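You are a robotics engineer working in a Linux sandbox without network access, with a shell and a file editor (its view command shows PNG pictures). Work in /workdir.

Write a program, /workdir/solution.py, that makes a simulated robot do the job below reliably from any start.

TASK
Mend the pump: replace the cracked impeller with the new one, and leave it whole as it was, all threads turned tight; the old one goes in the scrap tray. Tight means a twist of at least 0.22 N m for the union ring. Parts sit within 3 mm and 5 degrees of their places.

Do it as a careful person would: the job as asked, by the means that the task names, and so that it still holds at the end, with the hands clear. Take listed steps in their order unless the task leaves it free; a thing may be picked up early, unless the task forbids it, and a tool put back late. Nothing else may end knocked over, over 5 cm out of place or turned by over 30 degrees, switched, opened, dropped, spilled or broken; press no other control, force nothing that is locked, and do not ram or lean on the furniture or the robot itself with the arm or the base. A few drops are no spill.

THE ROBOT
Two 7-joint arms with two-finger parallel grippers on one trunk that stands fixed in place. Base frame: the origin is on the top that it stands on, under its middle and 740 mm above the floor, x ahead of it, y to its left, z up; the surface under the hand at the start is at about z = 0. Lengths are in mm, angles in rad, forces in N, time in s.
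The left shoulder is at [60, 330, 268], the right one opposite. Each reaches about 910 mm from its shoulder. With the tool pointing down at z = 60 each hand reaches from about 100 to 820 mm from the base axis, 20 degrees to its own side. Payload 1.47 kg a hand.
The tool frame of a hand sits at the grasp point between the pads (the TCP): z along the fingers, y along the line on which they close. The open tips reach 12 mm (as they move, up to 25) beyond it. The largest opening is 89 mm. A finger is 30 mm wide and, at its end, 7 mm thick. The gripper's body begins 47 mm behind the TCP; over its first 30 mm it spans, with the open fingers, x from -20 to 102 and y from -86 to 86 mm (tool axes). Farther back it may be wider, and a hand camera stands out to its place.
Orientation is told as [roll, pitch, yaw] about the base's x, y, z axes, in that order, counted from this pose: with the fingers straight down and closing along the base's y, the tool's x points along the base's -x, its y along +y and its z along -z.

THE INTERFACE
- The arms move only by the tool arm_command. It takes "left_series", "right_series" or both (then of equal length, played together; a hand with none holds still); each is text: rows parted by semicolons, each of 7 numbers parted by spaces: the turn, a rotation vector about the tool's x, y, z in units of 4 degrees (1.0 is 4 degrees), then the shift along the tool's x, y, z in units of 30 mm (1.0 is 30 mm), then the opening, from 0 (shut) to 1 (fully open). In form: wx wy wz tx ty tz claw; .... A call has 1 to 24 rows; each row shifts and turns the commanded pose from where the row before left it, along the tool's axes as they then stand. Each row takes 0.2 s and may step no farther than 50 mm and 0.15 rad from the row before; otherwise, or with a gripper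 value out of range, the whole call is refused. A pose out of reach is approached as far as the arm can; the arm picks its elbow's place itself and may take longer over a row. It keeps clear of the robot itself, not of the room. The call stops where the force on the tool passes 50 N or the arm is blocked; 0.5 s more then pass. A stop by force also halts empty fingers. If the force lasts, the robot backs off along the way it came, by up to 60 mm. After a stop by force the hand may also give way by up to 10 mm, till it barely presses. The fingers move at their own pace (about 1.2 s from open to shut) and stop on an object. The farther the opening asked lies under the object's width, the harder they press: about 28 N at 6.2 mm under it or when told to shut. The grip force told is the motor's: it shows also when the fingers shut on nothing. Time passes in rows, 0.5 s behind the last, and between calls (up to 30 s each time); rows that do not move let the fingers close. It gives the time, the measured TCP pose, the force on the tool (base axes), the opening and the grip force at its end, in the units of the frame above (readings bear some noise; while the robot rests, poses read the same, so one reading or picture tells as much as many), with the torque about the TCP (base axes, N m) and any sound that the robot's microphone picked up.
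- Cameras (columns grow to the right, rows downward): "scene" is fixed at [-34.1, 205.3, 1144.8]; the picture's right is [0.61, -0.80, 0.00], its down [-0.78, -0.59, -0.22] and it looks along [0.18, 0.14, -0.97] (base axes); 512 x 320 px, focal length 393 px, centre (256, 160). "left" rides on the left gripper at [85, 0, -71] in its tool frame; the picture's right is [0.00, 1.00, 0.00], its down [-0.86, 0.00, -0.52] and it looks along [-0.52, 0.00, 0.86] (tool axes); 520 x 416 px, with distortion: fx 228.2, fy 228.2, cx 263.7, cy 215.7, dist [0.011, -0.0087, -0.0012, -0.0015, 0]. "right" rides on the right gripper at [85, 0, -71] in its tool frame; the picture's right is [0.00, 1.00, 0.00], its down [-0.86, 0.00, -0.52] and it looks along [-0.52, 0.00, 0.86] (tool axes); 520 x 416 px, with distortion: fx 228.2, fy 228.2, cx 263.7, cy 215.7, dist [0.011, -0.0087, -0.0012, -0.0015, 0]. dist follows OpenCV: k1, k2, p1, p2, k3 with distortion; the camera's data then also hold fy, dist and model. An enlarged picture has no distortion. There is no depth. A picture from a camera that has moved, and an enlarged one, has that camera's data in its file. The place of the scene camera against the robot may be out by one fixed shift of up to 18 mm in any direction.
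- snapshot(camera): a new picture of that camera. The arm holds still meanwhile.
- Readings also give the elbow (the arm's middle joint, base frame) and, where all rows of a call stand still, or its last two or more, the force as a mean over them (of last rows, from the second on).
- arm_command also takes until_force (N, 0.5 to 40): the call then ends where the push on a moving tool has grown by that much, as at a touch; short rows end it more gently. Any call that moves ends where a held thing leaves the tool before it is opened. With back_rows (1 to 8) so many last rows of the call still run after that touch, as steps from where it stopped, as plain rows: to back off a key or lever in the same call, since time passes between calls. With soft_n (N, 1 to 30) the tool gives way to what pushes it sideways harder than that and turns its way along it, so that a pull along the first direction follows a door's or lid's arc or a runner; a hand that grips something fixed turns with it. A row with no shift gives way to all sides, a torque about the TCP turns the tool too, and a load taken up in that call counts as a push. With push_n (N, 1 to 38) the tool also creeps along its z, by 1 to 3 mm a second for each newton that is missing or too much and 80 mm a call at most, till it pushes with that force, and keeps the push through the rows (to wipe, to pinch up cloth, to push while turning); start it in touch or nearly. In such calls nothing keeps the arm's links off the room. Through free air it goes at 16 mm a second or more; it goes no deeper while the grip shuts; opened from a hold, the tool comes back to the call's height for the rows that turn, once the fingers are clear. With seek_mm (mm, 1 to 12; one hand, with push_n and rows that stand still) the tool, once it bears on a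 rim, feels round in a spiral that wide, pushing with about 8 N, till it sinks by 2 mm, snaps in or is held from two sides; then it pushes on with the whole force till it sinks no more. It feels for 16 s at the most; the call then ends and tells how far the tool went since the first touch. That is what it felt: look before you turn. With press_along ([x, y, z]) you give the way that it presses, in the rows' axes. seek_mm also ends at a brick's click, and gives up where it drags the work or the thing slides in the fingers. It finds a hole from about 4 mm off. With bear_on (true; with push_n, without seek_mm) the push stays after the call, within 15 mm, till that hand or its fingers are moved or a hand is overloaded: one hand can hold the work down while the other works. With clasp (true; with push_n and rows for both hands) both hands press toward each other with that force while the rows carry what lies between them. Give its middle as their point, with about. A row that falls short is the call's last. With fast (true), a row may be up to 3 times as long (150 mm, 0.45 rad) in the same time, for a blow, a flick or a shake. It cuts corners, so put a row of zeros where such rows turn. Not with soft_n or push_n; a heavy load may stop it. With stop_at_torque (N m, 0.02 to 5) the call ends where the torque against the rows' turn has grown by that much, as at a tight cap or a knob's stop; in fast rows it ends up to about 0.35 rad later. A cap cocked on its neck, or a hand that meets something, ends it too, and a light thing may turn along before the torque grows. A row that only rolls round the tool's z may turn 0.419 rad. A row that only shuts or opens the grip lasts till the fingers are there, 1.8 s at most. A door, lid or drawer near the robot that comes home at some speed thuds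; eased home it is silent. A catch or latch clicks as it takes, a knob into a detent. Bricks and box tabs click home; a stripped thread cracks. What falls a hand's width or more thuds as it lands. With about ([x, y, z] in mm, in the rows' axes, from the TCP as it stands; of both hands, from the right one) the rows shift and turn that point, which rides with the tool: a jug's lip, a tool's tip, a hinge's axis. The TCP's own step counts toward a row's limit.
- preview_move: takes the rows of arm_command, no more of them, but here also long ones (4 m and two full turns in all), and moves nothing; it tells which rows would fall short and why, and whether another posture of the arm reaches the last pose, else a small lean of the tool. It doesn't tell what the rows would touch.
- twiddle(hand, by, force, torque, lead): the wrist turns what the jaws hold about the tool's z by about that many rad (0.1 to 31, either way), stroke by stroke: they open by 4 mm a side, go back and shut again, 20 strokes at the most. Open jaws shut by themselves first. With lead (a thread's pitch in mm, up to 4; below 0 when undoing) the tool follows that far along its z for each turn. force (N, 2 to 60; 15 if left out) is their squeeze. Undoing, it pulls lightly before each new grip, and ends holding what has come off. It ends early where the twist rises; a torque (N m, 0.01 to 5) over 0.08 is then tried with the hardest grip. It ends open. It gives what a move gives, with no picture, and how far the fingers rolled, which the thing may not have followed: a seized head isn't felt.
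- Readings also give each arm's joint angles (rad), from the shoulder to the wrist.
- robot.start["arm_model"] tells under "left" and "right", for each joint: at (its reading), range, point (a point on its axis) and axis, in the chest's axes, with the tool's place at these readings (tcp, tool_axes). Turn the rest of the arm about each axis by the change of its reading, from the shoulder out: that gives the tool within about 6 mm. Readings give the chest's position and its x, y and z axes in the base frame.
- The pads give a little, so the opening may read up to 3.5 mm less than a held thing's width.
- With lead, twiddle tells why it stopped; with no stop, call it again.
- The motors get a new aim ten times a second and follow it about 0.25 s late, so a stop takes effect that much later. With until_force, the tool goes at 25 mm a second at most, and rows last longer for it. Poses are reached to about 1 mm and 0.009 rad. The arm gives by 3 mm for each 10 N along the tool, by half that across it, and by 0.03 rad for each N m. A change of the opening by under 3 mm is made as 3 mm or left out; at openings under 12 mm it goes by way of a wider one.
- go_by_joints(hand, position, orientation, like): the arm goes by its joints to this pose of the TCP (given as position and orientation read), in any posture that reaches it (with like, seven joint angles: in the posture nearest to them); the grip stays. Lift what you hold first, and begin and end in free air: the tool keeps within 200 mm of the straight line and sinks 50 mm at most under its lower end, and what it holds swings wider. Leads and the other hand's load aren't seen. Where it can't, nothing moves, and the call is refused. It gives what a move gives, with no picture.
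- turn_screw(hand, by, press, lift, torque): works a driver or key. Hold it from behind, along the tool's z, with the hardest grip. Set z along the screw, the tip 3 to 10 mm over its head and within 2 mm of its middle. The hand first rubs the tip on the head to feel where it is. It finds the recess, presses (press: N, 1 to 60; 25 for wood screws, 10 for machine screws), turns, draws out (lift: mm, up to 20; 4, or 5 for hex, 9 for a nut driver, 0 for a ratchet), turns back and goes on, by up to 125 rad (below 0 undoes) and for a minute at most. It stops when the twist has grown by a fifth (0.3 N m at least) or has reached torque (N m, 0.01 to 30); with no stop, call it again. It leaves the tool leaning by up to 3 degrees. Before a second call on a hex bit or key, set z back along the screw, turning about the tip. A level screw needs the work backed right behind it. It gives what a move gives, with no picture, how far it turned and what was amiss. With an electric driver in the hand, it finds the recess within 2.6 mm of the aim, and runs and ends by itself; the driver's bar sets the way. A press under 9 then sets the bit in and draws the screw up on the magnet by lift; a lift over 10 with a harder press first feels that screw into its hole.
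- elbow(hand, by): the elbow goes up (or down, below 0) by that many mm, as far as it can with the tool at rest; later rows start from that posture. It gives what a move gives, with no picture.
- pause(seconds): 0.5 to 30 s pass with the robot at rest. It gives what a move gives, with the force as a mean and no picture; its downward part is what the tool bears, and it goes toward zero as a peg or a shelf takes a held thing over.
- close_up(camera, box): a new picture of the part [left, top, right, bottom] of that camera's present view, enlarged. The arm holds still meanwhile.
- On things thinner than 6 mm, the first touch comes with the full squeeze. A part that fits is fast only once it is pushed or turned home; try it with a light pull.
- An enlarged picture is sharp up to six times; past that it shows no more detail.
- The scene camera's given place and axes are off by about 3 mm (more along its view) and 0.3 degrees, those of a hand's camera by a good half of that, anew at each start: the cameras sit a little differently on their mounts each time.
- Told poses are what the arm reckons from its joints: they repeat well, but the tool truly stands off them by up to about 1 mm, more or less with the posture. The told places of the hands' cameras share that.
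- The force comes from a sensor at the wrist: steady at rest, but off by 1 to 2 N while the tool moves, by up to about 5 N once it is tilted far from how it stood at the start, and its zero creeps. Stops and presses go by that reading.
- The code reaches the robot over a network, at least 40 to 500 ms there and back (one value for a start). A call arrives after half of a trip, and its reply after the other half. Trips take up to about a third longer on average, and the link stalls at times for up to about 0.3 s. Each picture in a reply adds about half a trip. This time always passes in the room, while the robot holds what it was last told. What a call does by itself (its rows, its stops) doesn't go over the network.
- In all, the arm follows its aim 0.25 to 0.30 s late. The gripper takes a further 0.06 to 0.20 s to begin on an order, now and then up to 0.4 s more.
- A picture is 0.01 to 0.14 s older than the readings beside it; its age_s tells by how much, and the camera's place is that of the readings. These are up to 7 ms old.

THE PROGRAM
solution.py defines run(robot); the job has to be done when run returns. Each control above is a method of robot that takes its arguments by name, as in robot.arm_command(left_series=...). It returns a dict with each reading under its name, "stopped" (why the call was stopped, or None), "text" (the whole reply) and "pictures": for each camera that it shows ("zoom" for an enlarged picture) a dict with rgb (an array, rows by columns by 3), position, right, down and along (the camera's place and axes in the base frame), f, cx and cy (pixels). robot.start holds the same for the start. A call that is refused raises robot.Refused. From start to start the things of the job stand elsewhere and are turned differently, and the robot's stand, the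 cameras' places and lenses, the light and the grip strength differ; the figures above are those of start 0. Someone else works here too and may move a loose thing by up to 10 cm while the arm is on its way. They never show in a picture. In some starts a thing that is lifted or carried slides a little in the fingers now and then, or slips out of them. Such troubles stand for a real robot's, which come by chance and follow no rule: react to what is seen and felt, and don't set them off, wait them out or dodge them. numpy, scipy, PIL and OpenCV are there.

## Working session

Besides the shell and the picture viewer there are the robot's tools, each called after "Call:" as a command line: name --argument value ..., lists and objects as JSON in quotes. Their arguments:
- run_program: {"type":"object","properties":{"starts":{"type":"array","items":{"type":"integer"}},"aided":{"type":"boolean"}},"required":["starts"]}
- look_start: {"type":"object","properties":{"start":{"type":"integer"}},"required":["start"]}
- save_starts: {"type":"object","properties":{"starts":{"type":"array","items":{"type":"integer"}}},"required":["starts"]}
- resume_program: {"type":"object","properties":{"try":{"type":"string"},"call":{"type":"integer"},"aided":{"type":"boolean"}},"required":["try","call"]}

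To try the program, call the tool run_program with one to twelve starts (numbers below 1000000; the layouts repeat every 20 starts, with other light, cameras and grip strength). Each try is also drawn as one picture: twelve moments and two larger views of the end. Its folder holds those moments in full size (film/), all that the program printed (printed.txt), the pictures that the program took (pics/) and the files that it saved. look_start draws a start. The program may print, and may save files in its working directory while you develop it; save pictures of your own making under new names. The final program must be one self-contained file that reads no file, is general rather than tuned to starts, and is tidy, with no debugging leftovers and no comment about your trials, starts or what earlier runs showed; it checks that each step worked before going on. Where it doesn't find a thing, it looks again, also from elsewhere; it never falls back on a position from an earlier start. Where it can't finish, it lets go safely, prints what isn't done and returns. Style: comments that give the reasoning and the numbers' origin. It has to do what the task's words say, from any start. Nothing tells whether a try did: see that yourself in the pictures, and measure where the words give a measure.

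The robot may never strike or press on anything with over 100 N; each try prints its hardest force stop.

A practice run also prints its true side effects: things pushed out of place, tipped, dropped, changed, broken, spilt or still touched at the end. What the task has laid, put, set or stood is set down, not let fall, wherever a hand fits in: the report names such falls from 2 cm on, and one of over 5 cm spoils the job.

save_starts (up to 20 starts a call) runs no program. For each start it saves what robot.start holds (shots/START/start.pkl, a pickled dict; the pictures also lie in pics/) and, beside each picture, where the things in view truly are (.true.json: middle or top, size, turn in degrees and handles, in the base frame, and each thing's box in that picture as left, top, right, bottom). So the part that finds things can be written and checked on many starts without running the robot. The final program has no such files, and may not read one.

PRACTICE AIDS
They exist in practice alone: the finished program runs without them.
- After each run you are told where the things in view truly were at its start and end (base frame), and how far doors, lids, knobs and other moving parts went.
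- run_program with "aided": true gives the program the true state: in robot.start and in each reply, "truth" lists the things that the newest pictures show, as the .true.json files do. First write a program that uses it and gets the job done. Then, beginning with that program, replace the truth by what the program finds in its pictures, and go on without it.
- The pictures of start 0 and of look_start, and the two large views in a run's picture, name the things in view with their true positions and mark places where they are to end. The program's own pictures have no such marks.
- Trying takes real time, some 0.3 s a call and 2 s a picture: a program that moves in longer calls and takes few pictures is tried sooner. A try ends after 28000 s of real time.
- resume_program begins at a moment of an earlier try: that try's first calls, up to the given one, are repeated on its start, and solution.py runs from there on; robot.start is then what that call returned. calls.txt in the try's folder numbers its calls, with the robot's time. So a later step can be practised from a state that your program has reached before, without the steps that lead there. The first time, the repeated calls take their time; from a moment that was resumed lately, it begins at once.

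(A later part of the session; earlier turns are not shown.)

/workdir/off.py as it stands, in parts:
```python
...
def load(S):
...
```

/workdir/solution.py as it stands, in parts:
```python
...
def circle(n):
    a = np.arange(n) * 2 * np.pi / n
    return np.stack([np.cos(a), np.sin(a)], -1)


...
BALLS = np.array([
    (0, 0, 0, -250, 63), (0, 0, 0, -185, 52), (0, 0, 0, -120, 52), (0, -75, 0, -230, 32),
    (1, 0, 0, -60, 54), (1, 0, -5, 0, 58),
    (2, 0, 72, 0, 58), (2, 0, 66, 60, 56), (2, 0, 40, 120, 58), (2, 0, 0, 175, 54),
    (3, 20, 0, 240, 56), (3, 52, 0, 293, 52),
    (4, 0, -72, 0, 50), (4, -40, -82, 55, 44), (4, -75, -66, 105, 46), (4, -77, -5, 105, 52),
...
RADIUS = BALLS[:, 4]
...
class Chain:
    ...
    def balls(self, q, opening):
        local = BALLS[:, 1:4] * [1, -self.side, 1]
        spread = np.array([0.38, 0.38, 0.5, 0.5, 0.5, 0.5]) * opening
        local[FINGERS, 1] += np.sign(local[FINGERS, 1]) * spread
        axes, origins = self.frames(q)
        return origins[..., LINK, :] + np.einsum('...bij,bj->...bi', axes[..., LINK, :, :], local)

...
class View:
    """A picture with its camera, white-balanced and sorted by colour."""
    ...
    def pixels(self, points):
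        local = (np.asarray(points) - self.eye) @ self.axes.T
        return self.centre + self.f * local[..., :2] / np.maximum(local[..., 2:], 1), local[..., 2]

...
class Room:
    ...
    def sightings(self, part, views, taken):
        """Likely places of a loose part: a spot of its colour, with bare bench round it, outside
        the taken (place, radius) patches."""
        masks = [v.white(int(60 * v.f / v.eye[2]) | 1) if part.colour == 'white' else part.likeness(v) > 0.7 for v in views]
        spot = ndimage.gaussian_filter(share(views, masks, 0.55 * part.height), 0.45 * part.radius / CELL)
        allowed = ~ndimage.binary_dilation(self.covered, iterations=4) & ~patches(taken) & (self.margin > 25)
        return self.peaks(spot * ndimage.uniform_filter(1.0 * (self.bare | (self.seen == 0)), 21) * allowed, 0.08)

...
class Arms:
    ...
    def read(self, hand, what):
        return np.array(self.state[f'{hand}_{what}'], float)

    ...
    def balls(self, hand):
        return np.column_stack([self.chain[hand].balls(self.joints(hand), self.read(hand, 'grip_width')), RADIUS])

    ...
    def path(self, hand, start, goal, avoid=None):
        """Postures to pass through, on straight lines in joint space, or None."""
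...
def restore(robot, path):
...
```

View /tmp/m.png

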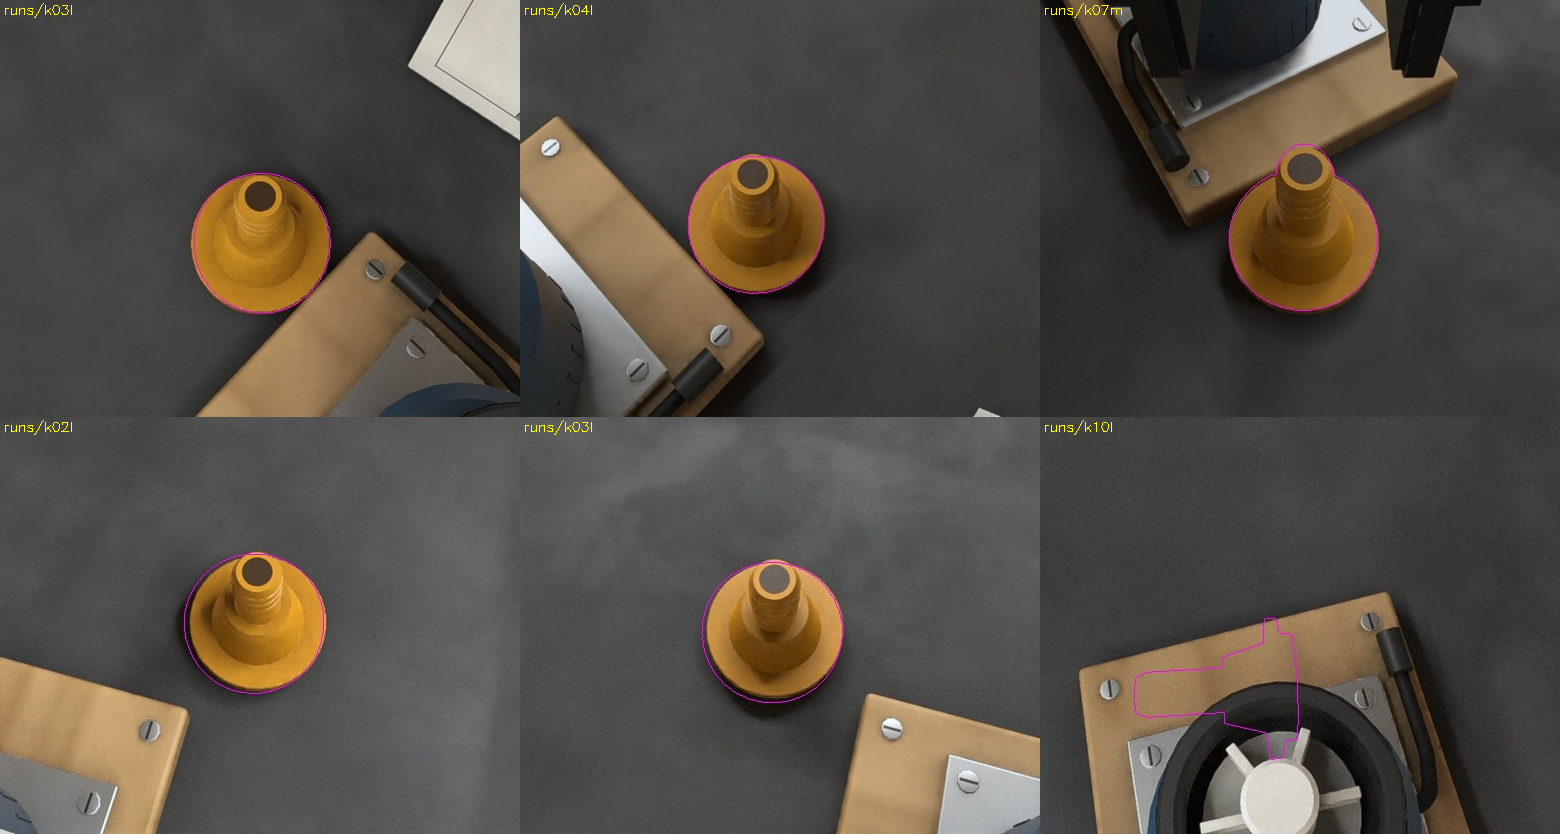

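```bash
cd /workdir && sed 's/array//g; s/  */ /g' runs/026_start10/log.txt | awk '$1>=135 && $1<=265' | cut -c1-170; echo; sed 's/array//g; s/  */ /g' runs/026_start8/log.txt | awk '$1>=150 && $1<=191' | cut -c1-170; awk '$1>=170 && $1<=190' runs/026_start8/trace.txt | cut -c1-230
```

```text
136 232 pull [339.8 99. 182.7] [ 0.1 0.2 -0.5] None
136 232 visit left [ 52.5 570. ] slack 35.33 [-0.52 -1.29 -1.32 2.92 -1.26 1.35 -1.78] 2
153 255 ground [ 52.5 570. ] 30 49 74 true (([0.13, 0.5 , 0.2 ]), 1)
153 255 visit left [400. 280.] slack 58.00 [ 1.63 -1.22 -1.49 2.58 -1.31 1.32 -1.57] 2
166 272 ground [400. 280.] 181 181 305 true (([-0.27, -0.19, -0.4 ]), 1)
169 280 set down cracked impeller [ 0.3 0. -0.1] [-0.2 0.3 0.5]
171 283 visit left [ 52.5 570. ] slack 94.89 [ 0.11 -1.49 -0.59 2.3 -0.74 2.17 -1.99] 2
183 302 visit left [400.3 280. ] slack 58.00 [ 1.63 -1.22 -1.49 2.58 -1.31 1.32 -1.57] 2
188 311 measure cracked impeller [401.7 280.39] 0.94 off (([0.7 , 0.39]), 0) k03m
194 320 visit left [ 57.5 562.5] slack 33.69 [-0.41 -1.8 -1.39 2.93 -1.44 1.83 -1.15] 2
204 334 ground [ 57.5 562.5] 4 49 76 true (([0.64, 0.91, 0.2 ]), 1)
204 334 visit left [400. 280.] slack 58.00 [ 1.67 -1.6 -1.44 2.56 -1.48 1.66 -1.78] 2
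217 351 ground [400. 280.] 183 183 305 true (([ 0.24, 0.7 , -0.5 ]), 0)
220 358 set down cracked impeller [ 0.5 0.4 -0.3] [-0.3 0.2 0.4]
222 362 visit left [ 57.5 562.5] slack 75.76 [ 0.27 -1.59 -0.54 2.29 -0.74 2.29 -1.57] 2
224 367 travel ended None [-0.31 0.19 -0.05 0.05 0.07 -0.22 -0.25]
224 367 visit left [ 57.5 562.5] slack 68.99 [ 0.34 -1.62 -0.52 2.28 -0.75 2.33 -1.78] 2
225 368 travel ended None [-0.3 0.17 -0.06 0.05 0.06 -0.22 -0.24]
225 368 visit left [ 57.5 562.5] slack 82.93 [ 0.21 -1.55 -0.55 2.3 -0.73 2.24 -1.36] 2
226 370 travel ended None [-0.21 0.13 -0.04 0.03 0.05 -0.15 -0.17]
226 370 visit left [ 57.5 562.5] slack 90.44 [ 0.15 -1.51 -0.57 2.31 -0.72 2.2 -2.2 ] 2
227 372 travel ended None [-0.15 0.09 -0.02 0.02 0.03 -0.1 -0.12]
227 372 visit left [ 57.5 562.5] slack 106.26 [ 0.02 -1.43 -0.59 2.32 -0.69 2.1 -1.78] 2
238 387 visit left [400.5 280.4] slack 58.00 [ 1.68 -1.62 -1.44 2.56 -1.49 1.68 -1.78] 2
243 397 measure cracked impeller [400.67 280.32] 0.94 off (([ 0.67, -0.68]), 0) k04m
249 406 visit left [ 55. 562.5] slack 32.56 [-0.48 -1.52 -1.35 2.94 -1.35 1.57 -1.99] 2
260 421 ground [ 55. 562.5] 52 52 74 true (([ 0.46, 0.54, -0.1 ]), 0)
263 428 set down cracked impeller [ 0.6 0.4 -0.4] [ 0.1 -0.1 0.8]

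152 256 ground [ 295. -310.] 67 67 69 true (([-1.14, 0.45, 1. ]), 4)
155 263 set down cracked impeller [0.3 0.1 1.3] [-0.1 0. 0.8]
158 267 visit right [140. 225.] slack 21.74 [ 1.06 0.56 0.41 1.84 -0.3 0.8 2.41] 2
158 267 make way left [-2.55 0.23 1.27 1.45 0.15 1.71 -2.04] 89.02 47.64 2
165 279 measure new impeller [138.51 223.87] 0.94 off (([ 0.51, -0.13]), 0) k03m
171 289 visit right [ 10.1 150.7] slack 25.54 [ 0.95 0.24 0.75 2.13 -0.22 0.84 2.62] 2
173 292 > arm_command ['right hand out of reach, approached as far as the arm can: row 2 (row 2: the arm would meet the other arm; short by 14.0 mm and 0.0 rad)']
173 292 refused it found no way there; nothing moved
173 292 visit right [ 10.1 150.7] slack 23.10 [ 1.14 0.21 0.56 2.14 -0.15 0.84 2.83] 2
176 296 > arm_command ['right hand out of reach, approached as far as the arm can: row 1 (row 1: the arm would meet the other arm; short by 9.0 mm and 0.017 rad)']
176 296 refused it found no way there; nothing moved
176 296 visit right [ 10.1 150.7] slack 11.45 [ 0.81 0.28 0.91 2.13 -0.29 0.86 2.41] 2
179 300 > arm_command ['right hand out of reach, approached as far as the arm can: row 1 (row 1: the arm would meet the other arm; short by 11.0 mm and 0.017 rad)']
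179 300 refused it found no way there; nothing moved
179 300 visit right [ 10.1 150.7] slack 25.63 [ 0.56 0.43 1.19 2.11 -0.51 0.92 2.83] 3
182 304 > arm_command ['right hand out of reach, approached as far as the arm can: row 1 (row 1: the arm would meet the other arm; short by 11.0 mm and 0.017 rad)']
182 304 refused it found no way there; nothing moved
182 304 visit right [ 10.1 150.7] slack 13.43 [ 0.56 0.43 1.19 2.11 -0.51 0.92 1.78] 3
185 308 > arm_command ['right hand out of reach, approached as far as the arm can: row 1 (row 1: the arm would meet the other arm; short by 11.0 mm and 0.035 rad)']
191 319 in hand (([-0.44, 0.39, 9.9 ]), 1)
170 287.2 arm r n1 [0.0 0.0 0.0 | 0.0 0.0 0.0]  p 138.2 223.7 58.5 o -0.1 -0.1 135.1 F 0.0 0.0 0.6 T 0.01 -0.01 0.00 w 14.0 g 27 q 1.08 0.55 0.39 1.86 -0.28 0.79 2.40 
171 289.2 arm r n6 [0.0 0.0 0.0 | -0.1 -0.1 -62.0]  p 138.9 223.9 120.9 o -0.1 -0.1 135.1 F -0.2 0.0 -0.1 T 0.00 -0.03 0.00 w 14.0 g 28 q 1.06 0.44 0.42 1.82 -0.22 0.93 2.36 
172 290.6 arm r n1 [-0.1 0.1 -0.2 | 0.4 1.5 -0.1]  p 138.1 222.9 121.5 o -0.1 -0.1 135.1 F -0.1 0.1 -0.1 T -0.01 -0.01 0.00 w 14.0 g 28 q 1.06 0.44 0.42 1.82 -0.22 0.93 2.36 
173 291.8 arm r n4 [-0.4 -1.1 0.2 | -16.7 32.5 -48.2]  p 128.3 219.7 133.8 o 0.3 -0.4 135.1 F 0.0 -0.1 0.0 T 0.01 -0.01 0.00 w 14.0 g 28 q 1.06 0.41 0.43 1.83 -0.20 0.95 2.36 
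174 293.4 arm r n3 [0.1 0.6 -0.1 | 12.1 -23.2 48.1]  p 153.6 227.8 86.1 o 0.1 0.2 135.1 F -0.1 -0.2 0.1 T 0.03 -0.02 0.00 w 14.0 g 28 q 1.06 0.52 0.39 1.81 -0.25 0.87 2.35 
175 294.7 go_ r n1 [0.0 0.0 0.0 | 0.0 0.0 0.0]  p 127.4 218.4 121.6 o 0.2 -0.5 135.0 F 0.0 -0.1 0.0 T 0.02 -0.01 0.00 w 14.0 g 28 q 1.07 0.42 0.42 1.85 -0.20 0.92 2.37 
176 295.7 arm r n3 [-0.1 -0.2 3.6 | -13.9 30.6 -45.2]  p 122.3 216.6 128.6 o 0.2 -0.5 134.5 F 0.0 0.0 0.1 T 0.00 0.00 0.01 w 14.0 g 28 q 1.07 0.40 0.43 1.85 -0.19 0.93 2.38 
177 297.5 arm r n3 [0.1 0.2 -3.2 | 11.4 -24.6 45.7]  p 146.8 227.2 82.7 o 0.2 -0.6 137.9 F -0.4 0.0 0.1 T 0.01 -0.04 0.01 w 14.0 g 28 q 1.06 0.52 0.40 1.83 -0.24 0.85 2.31 
178 298.6 go_ r n1 [0.0 0.0 0.0 | 0.0 0.0 0.0]  p 122.0 215.2 121.7 o 0.1 -0.6 134.4 F -0.4 0.4 0.2 T -0.07 -0.06 0.01 w 14.0 g 28 q 1.08 0.41 0.42 1.87 -0.20 0.90 2.38 
179 299.6 arm r n3 [-0.5 -1.2 -3.8 | -15.5 28.8 -47.6]  p 117.5 213.9 128.3 o 0.1 -0.5 135.0 F 0.0 0.0 -0.1 T 0.01 -0.01 0.00 w 14.0 g 28 q 1.08 0.39 0.43 1.87 -0.19 0.92 2.38 
180 301.3 arm r n3 [0.5 1.2 3.1 | 13.9 -22.1 48.1]  p 142.3 219.5 79.5 o -0.3 0.3 131.9 F 0.0 -0.3 0.0 T 0.05 -0.01 0.00 w 14.0 g 28 q 1.09 0.49 0.37 1.86 -0.25 0.83 2.43 
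181 302.5 go_ r n1 [0.0 0.0 0.0 | 0.0 0.0 0.0]  p 115.7 212.4 121.5 o 0.2 -0.7 135.0 F -0.1 -0.2 -0.1 T 0.03 -0.02 0.00 w 14.0 g 28 q 1.08 0.39 0.42 1.89 -0.19 0.90 2.38 
182 303.5 arm r n4 [-0.3 -2.7 3.6 | -21.3 34.3 -66.6]  p 111.3 211.7 128.3 o 0.2 -0.6 134.9 F -0.1 0.0 0.1 T 0.00 -0.02 0.01 w 14.0 g 28 q 1.09 0.38 0.43 1.88 -0.18 0.91 2.38 
183 305.4 arm r n4 [0.3 2.7 -3.6 | 19.9 -29.8 66.8]  p 146.4 220.7 66.0 o -0.6 1.6 138.3 F -0.5 -1.4 7.2 T 0.06 0.02 -0.01 w 14.0 g 28 q 1.10 0.53 0.36 1.85 -0.29 0.82 2.34 
184 306.6 go_ r n1 [0.0 0.0 0.0 | 0.0 0.0 0.0]  p 110.9 210.6 121.4 o 0.1 -0.6 135.0 F 0.2 0.2 0.0 T -0.02 0.01 0.01 w 14.0 g 28 q 1.10 0.39 0.41 1.90 -0.18 0.89 2.39 
185 307.6 arm r n4 [2.8 -2.7 -13.8 | -28.8 24.4 -67.2]  p 106.8 210.0 128.3 o -0.2 -0.9 136.5 F 0.0 -0.1 -0.1 T 0.03 -0.01 0.00 w 14.0 g 28 q 1.09 0.37 0.43 1.90 -0.18 0.90 2.36 
186 308.9 go_ r n1 [0.0 0.0 0.0 | 0.0 0.0 0.0]  p 73.0 208.5 189.7 o -3.1 -3.0 149.0 F -0.1 -0.4 -0.3 T 0.07 -0.01 -0.01 w 14.0 g 28 q 0.91 0.27 0.69 1.91 -0.18 0.96 2.21 
187 312.2 arm r n4 [3.6 1.2 -14.3 | -28.1 23.7 -53.7]  p 38.3 194.3 241.9 o -7.4 -0.5 163.2 F -0.2 -0.2 -0.1 T 0.03 -0.03 -0.01 w 14.0 g 28 q 2.81 0.25 -1.27 1.93 0.24 1.02 1.74 
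188 315.6 go_ r n1 [0.0 0.0 0.0 | 0.0 0.0 0.0]  p 37.0 194.4 242.8 o -7.2 -0.9 163.0 F -0.1 -0.2 -0.3 T 0.03 -0.02 0.00 w 14.0 g 28 q 0.73 0.14 0.94 1.93 -0.17 1.01 2.04 
189 317.4 arm r n5 [-7.4 -1.2 -32.1 | -24.0 48.6 34.8]  p 9.7 149.2 203.4 o 0.3 0.3 -164.6 F 0.1 0.0 -0.1 T 0.01 0.01 0.00 w 13.7 g 28 q 0.70 0.13 1.00 2.03 -0.13 1.05 1.50 
190 318.8 go_ r n1 [0.0 0.0 0.0 | 0.0 0.0 0.0]  p 9.4 149.7 203.9 o 0.2 -0.2 -164.8 F 0.1 -0.2 -0.3 T 0.03 0.00 0.00 w 13.7 g 28 q 0.41 0.27 1.35 2.02 -0.29 1.08 1.63 
```

```bash
cd /workdir && grep -h "push_n': 37" runs/026_start*/trace.txt | cut -c1-175; grep -h "sits new" runs/026*/log.txt | tr '\n' ';'; grep -h "^.*over" runs/026*/log.txt | grep -v cover| tr '\n' ';'; grep -h "heard" runs/026*/log.txt | cut -c1-80
```

```text
288 469.1 arm l n8 [0.0 0.0 0.0 | 0.0 0.0 0.0] {'push_n': 37, 'soft_n': 6} p 342.2 98.9 137.7 o -0.1 -0.5 44.6 F -4.9 3.4 32.1 T 0.18 -0.14 0.00 w 14.4 g 27 q -0.30 -0.38 0.98
181 317.0 arm r n8 [0.0 0.0 0.0 | 0.0 0.0 0.0] {'push_n': 37, 'soft_n': 6} p 112.8 -97.0 134.7 o 0.0 0.8 -105.1 F -4.1 -5.9 34.8 T -0.09 -0.03 0.09 w 14.0 g 28 q -1.11 0.96 2.
179 271.5 arm l n8 [0.0 0.0 0.0 | 0.0 0.0 0.0] {'push_n': 37, 'soft_n': 6} p 289.8 49.9 135.4 o -0.5 -0.2 44.8 F -4.8 5.8 33.3 T 0.06 0.11 0.02 w 13.7 g 28 q -0.03 -0.36 0.91 
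181 301.4 arm r n8 [0.0 0.0 0.0 | 0.0 0.0 0.0] {'push_n': 37, 'soft_n': 6} p 111.8 -166.7 136.9 o -0.1 1.0 -59.9 F -3.1 -6.5 36.5 T 0.08 0.17 -0.04 w 13.5 g 28 q 2.02 -1.54 -0
190 284.9 arm l n8 [0.0 0.0 0.0 | 0.0 0.0 0.0] {'push_n': 37, 'soft_n': 6} p 340.2 99.2 135.5 o -0.7 -0.2 45.3 F -5.5 5.1 33.7 T 0.16 0.10 0.03 w 14.1 g 28 q -0.28 -0.39 0.96 
183 342.1 arm l n8 [0.0 0.0 0.0 | 0.0 0.0 0.0] {'push_n': 37, 'soft_n': 6} p 341.0 49.4 136.4 o -0.6 -0.8 15.2 F -1.1 3.0 29.6 T 0.23 0.07 -0.02 w 14.0 g 28 q 0.05 -0.16 0.73 
370 622.5 arm l n8 [0.0 0.0 0.0 | 0.0 0.0 0.0] {'push_n': 37, 'soft_n': 6} p 341.8 100.8 136.5 o -0.2 -0.4 29.9 F -7.2 5.5 33.9 T 0.29 0.10 -0.03 w 14.0 g 28 q -0.19 -0.34 0.8
182 346.0 arm l n8 [0.0 0.0 0.0 | 0.0 0.0 0.0] {'push_n': 37, 'soft_n': 6} p 341.5 99.8 136.3 o -0.5 -0.8 15.1 F -2.7 3.2 30.4 T 0.27 -0.06 -0.01 w 13.9 g 28 q 0.01 -0.29 0.68
198 347.2 arm r n8 [0.0 0.0 0.0 | 0.0 0.0 0.0] {'push_n': 37, 'soft_n': 6} p 9.9 151.7 136.4 o -0.4 0.3 -164.7 F 1.9 -6.0 31.9 T -0.14 -0.12 0.03 w 14.0 g 28 q 0.60 0.35 1.14 
180 289.9 arm l n8 [0.0 0.0 0.0 | 0.0 0.0 0.0] {'push_n': 37, 'soft_n': 6} p 289.5 49.4 135.6 o 1.0 1.1 179.3 F -6.9 4.0 31.7 T 0.03 -0.27 -0.04 w 14.1 g 28 q 1.57 -0.30 -0.69
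297   483 sits new impeller 1.00;190   332 sits new impeller 0.50;187   283 sits new impeller -0.30;190   314 sits new impeller 1.00;199   297 sits new impeller 0.10;192   358 sits new impeller 0.00;379   636 sits new impeller 1.20;191   362 sits new impeller 0.80;207   361 sits new impeller 0.30;189   302 sits new impeller 0.10;407   671 over 13.91 [-0.04  0.09  0.72];296   524 over 13.40 [-0.14  0.05  0.74];363   588 over 13.85 [-0.16 -0.15  0.68];313   485 over 12.99 [ 0.01 -0.08  0.9 ];300   567 over 13.40 [-0.03  0.05  0.67];489   848 over 14.14 [ 0.   -0.19  0.6 ];294   570 over 13.80 [ 0.07 -0.03  0.77];312   540 over 13.74 [0.1  0.01 0.94];300   474 over 13.33 [-0.05 -0.18  0.7 ];114   179    > arm_command ['heard: thud', 'stopped in row 6 (left hand): the he
149   264    > go_by_joints ['heard: thud', 'stopped (left hand): the held thing
```

```bash
cd /workdir && ls runs/026_start10/pics/*left.png | xargs -n1 basename | tr '\n' ' '; ls runs/026_start19/views*; cat > /tmp/t.py <<'E'
exec(open('/workdir/solution.py').read())
import gzip,glob
class R: pass
r=R(); m=restore(r,'/workdir/runs/026_start8/cp_held_new*'); a=m.arms
L=a.balls('left')
for q in ([1.06,0.41,0.43,1.83,-0.20,0.95,2.36],[1.07,0.40,0.43,1.85,-0.19,0.93,2.38],[1.09,0.37,0.43,1.90,-0.18,0.90,2.36],[1.06,0.44,0.42,1.82,-0.22,0.93,2.36]):
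    B=a.chain['right'].balls(np.array(q),14); G=cdist(B,L[:,:3])-RADIUS[:,None]-RADIUS[None]
    i,j=np.unravel_index(G.argmin(),G.shape); print(G.min().round(1),'right',BALLS[i],B[i],'left',BALLS[j],L[j])
E
python /tmp/t.py
```

```text
000_left.png 001_left.png 003_left.png 006_left.png 008_left.png 112_left.png 143_left.png 185_left.png 199_left.png 209_left.png 211_left.png 214_left.png 216_left.png 241_left.png 254_left.png 269_left.png 271_left.png 273_left.png 275_left.png 300_left.png 325_left.png 360_left.png 391_left.png runs/026_start19/views_160.gz
runs/026_start19/views_222.gz
runs/026_start19/views_252.gz
runs/026_start19/views_305.gz
32.3 right [  6. -76.   0.  90.  42.] [131.4 218.5 288.4] left [ 1.  0. -5.  0. 58.] [ 56.96 325.93 268.    58.  ]
29.8 right [  6. -76.   0.  90.  42.] [123.76 216.3  287.22] left [ 1.  0. -5.  0. 58.] [ 56.96 325.93 268.    58.  ]
29.7 right [  6. -76.   0.  90.  42.] [108.23 208.06 285.18] left [ 1.  0. -5.  0. 58.] [ 56.96 325.93 268.    58.  ]
31.9 right [  6. -76.   0.  90.  42.] [138.08 222.3  277.47] left [ 1.  0. -5.  0. 58.] [ 56.96 325.93 268.    58.  ]
```

```bash
cd /workdir && cat > t_sight.py <<'E'
import sys
exec(open('/workdir/solution.py').read())
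import gzip,glob
def load_views(f):
    small,*rest=pickle.load(gzip.open(f)); vs=[]
    for s in small:
        v=View(s); v.shown=s['shown']; vs.append(v)
    return vs,*rest
if __name__=='__main__':
    f=sys.argv[1]; class_=type('R',(),{}); m=restore(class_(),os.path.dirname(f)+'/cp_held_uni*')
    vs,taken,name,truth=load_views(f); part=[p for p in m.parts if p.name==name][0]
    print(name,truth and truth['centre'],m.arms.room.sightings(part,vs,taken))
    ims=[]
    for v in vs:
        im=v.rgb[:,:,::-1].astype(np.uint8).copy(); im[~v.shown]//=2
        if truth: cv2.circle(im,tuple(int(x) for x in v.pixels(np.array(truth['centre']))[0]),18,(255,0,255),1)
        ims.append(cv2.resize(im,(520,416)))
    ims+=[ims[0]*0]*(-len(ims)%3)
    cv2.imwrite('/tmp/v.png',np.vstack([np.hstack(ims[i:i+3]) for i in range(0,len(ims),3)]))
E
python t_sight.py runs/026_start19/views_222.gz; python - <<'E'
import cv2,numpy as np
v=cv2.imread('/tmp/v.png'); a=[cv2.imread(f'/workdir/runs/026_start10/pics/{n}_left.png') for n in (185,254,300)]
cv2.imwrite('/tmp/m.png',np.vstack([v,np.hstack(a)]))
E
```

```text
cracked impeller [283.0, 523.0, 15.0] [array([185.,  40.]), array([295., 165.]), array([365., 165.])]
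```

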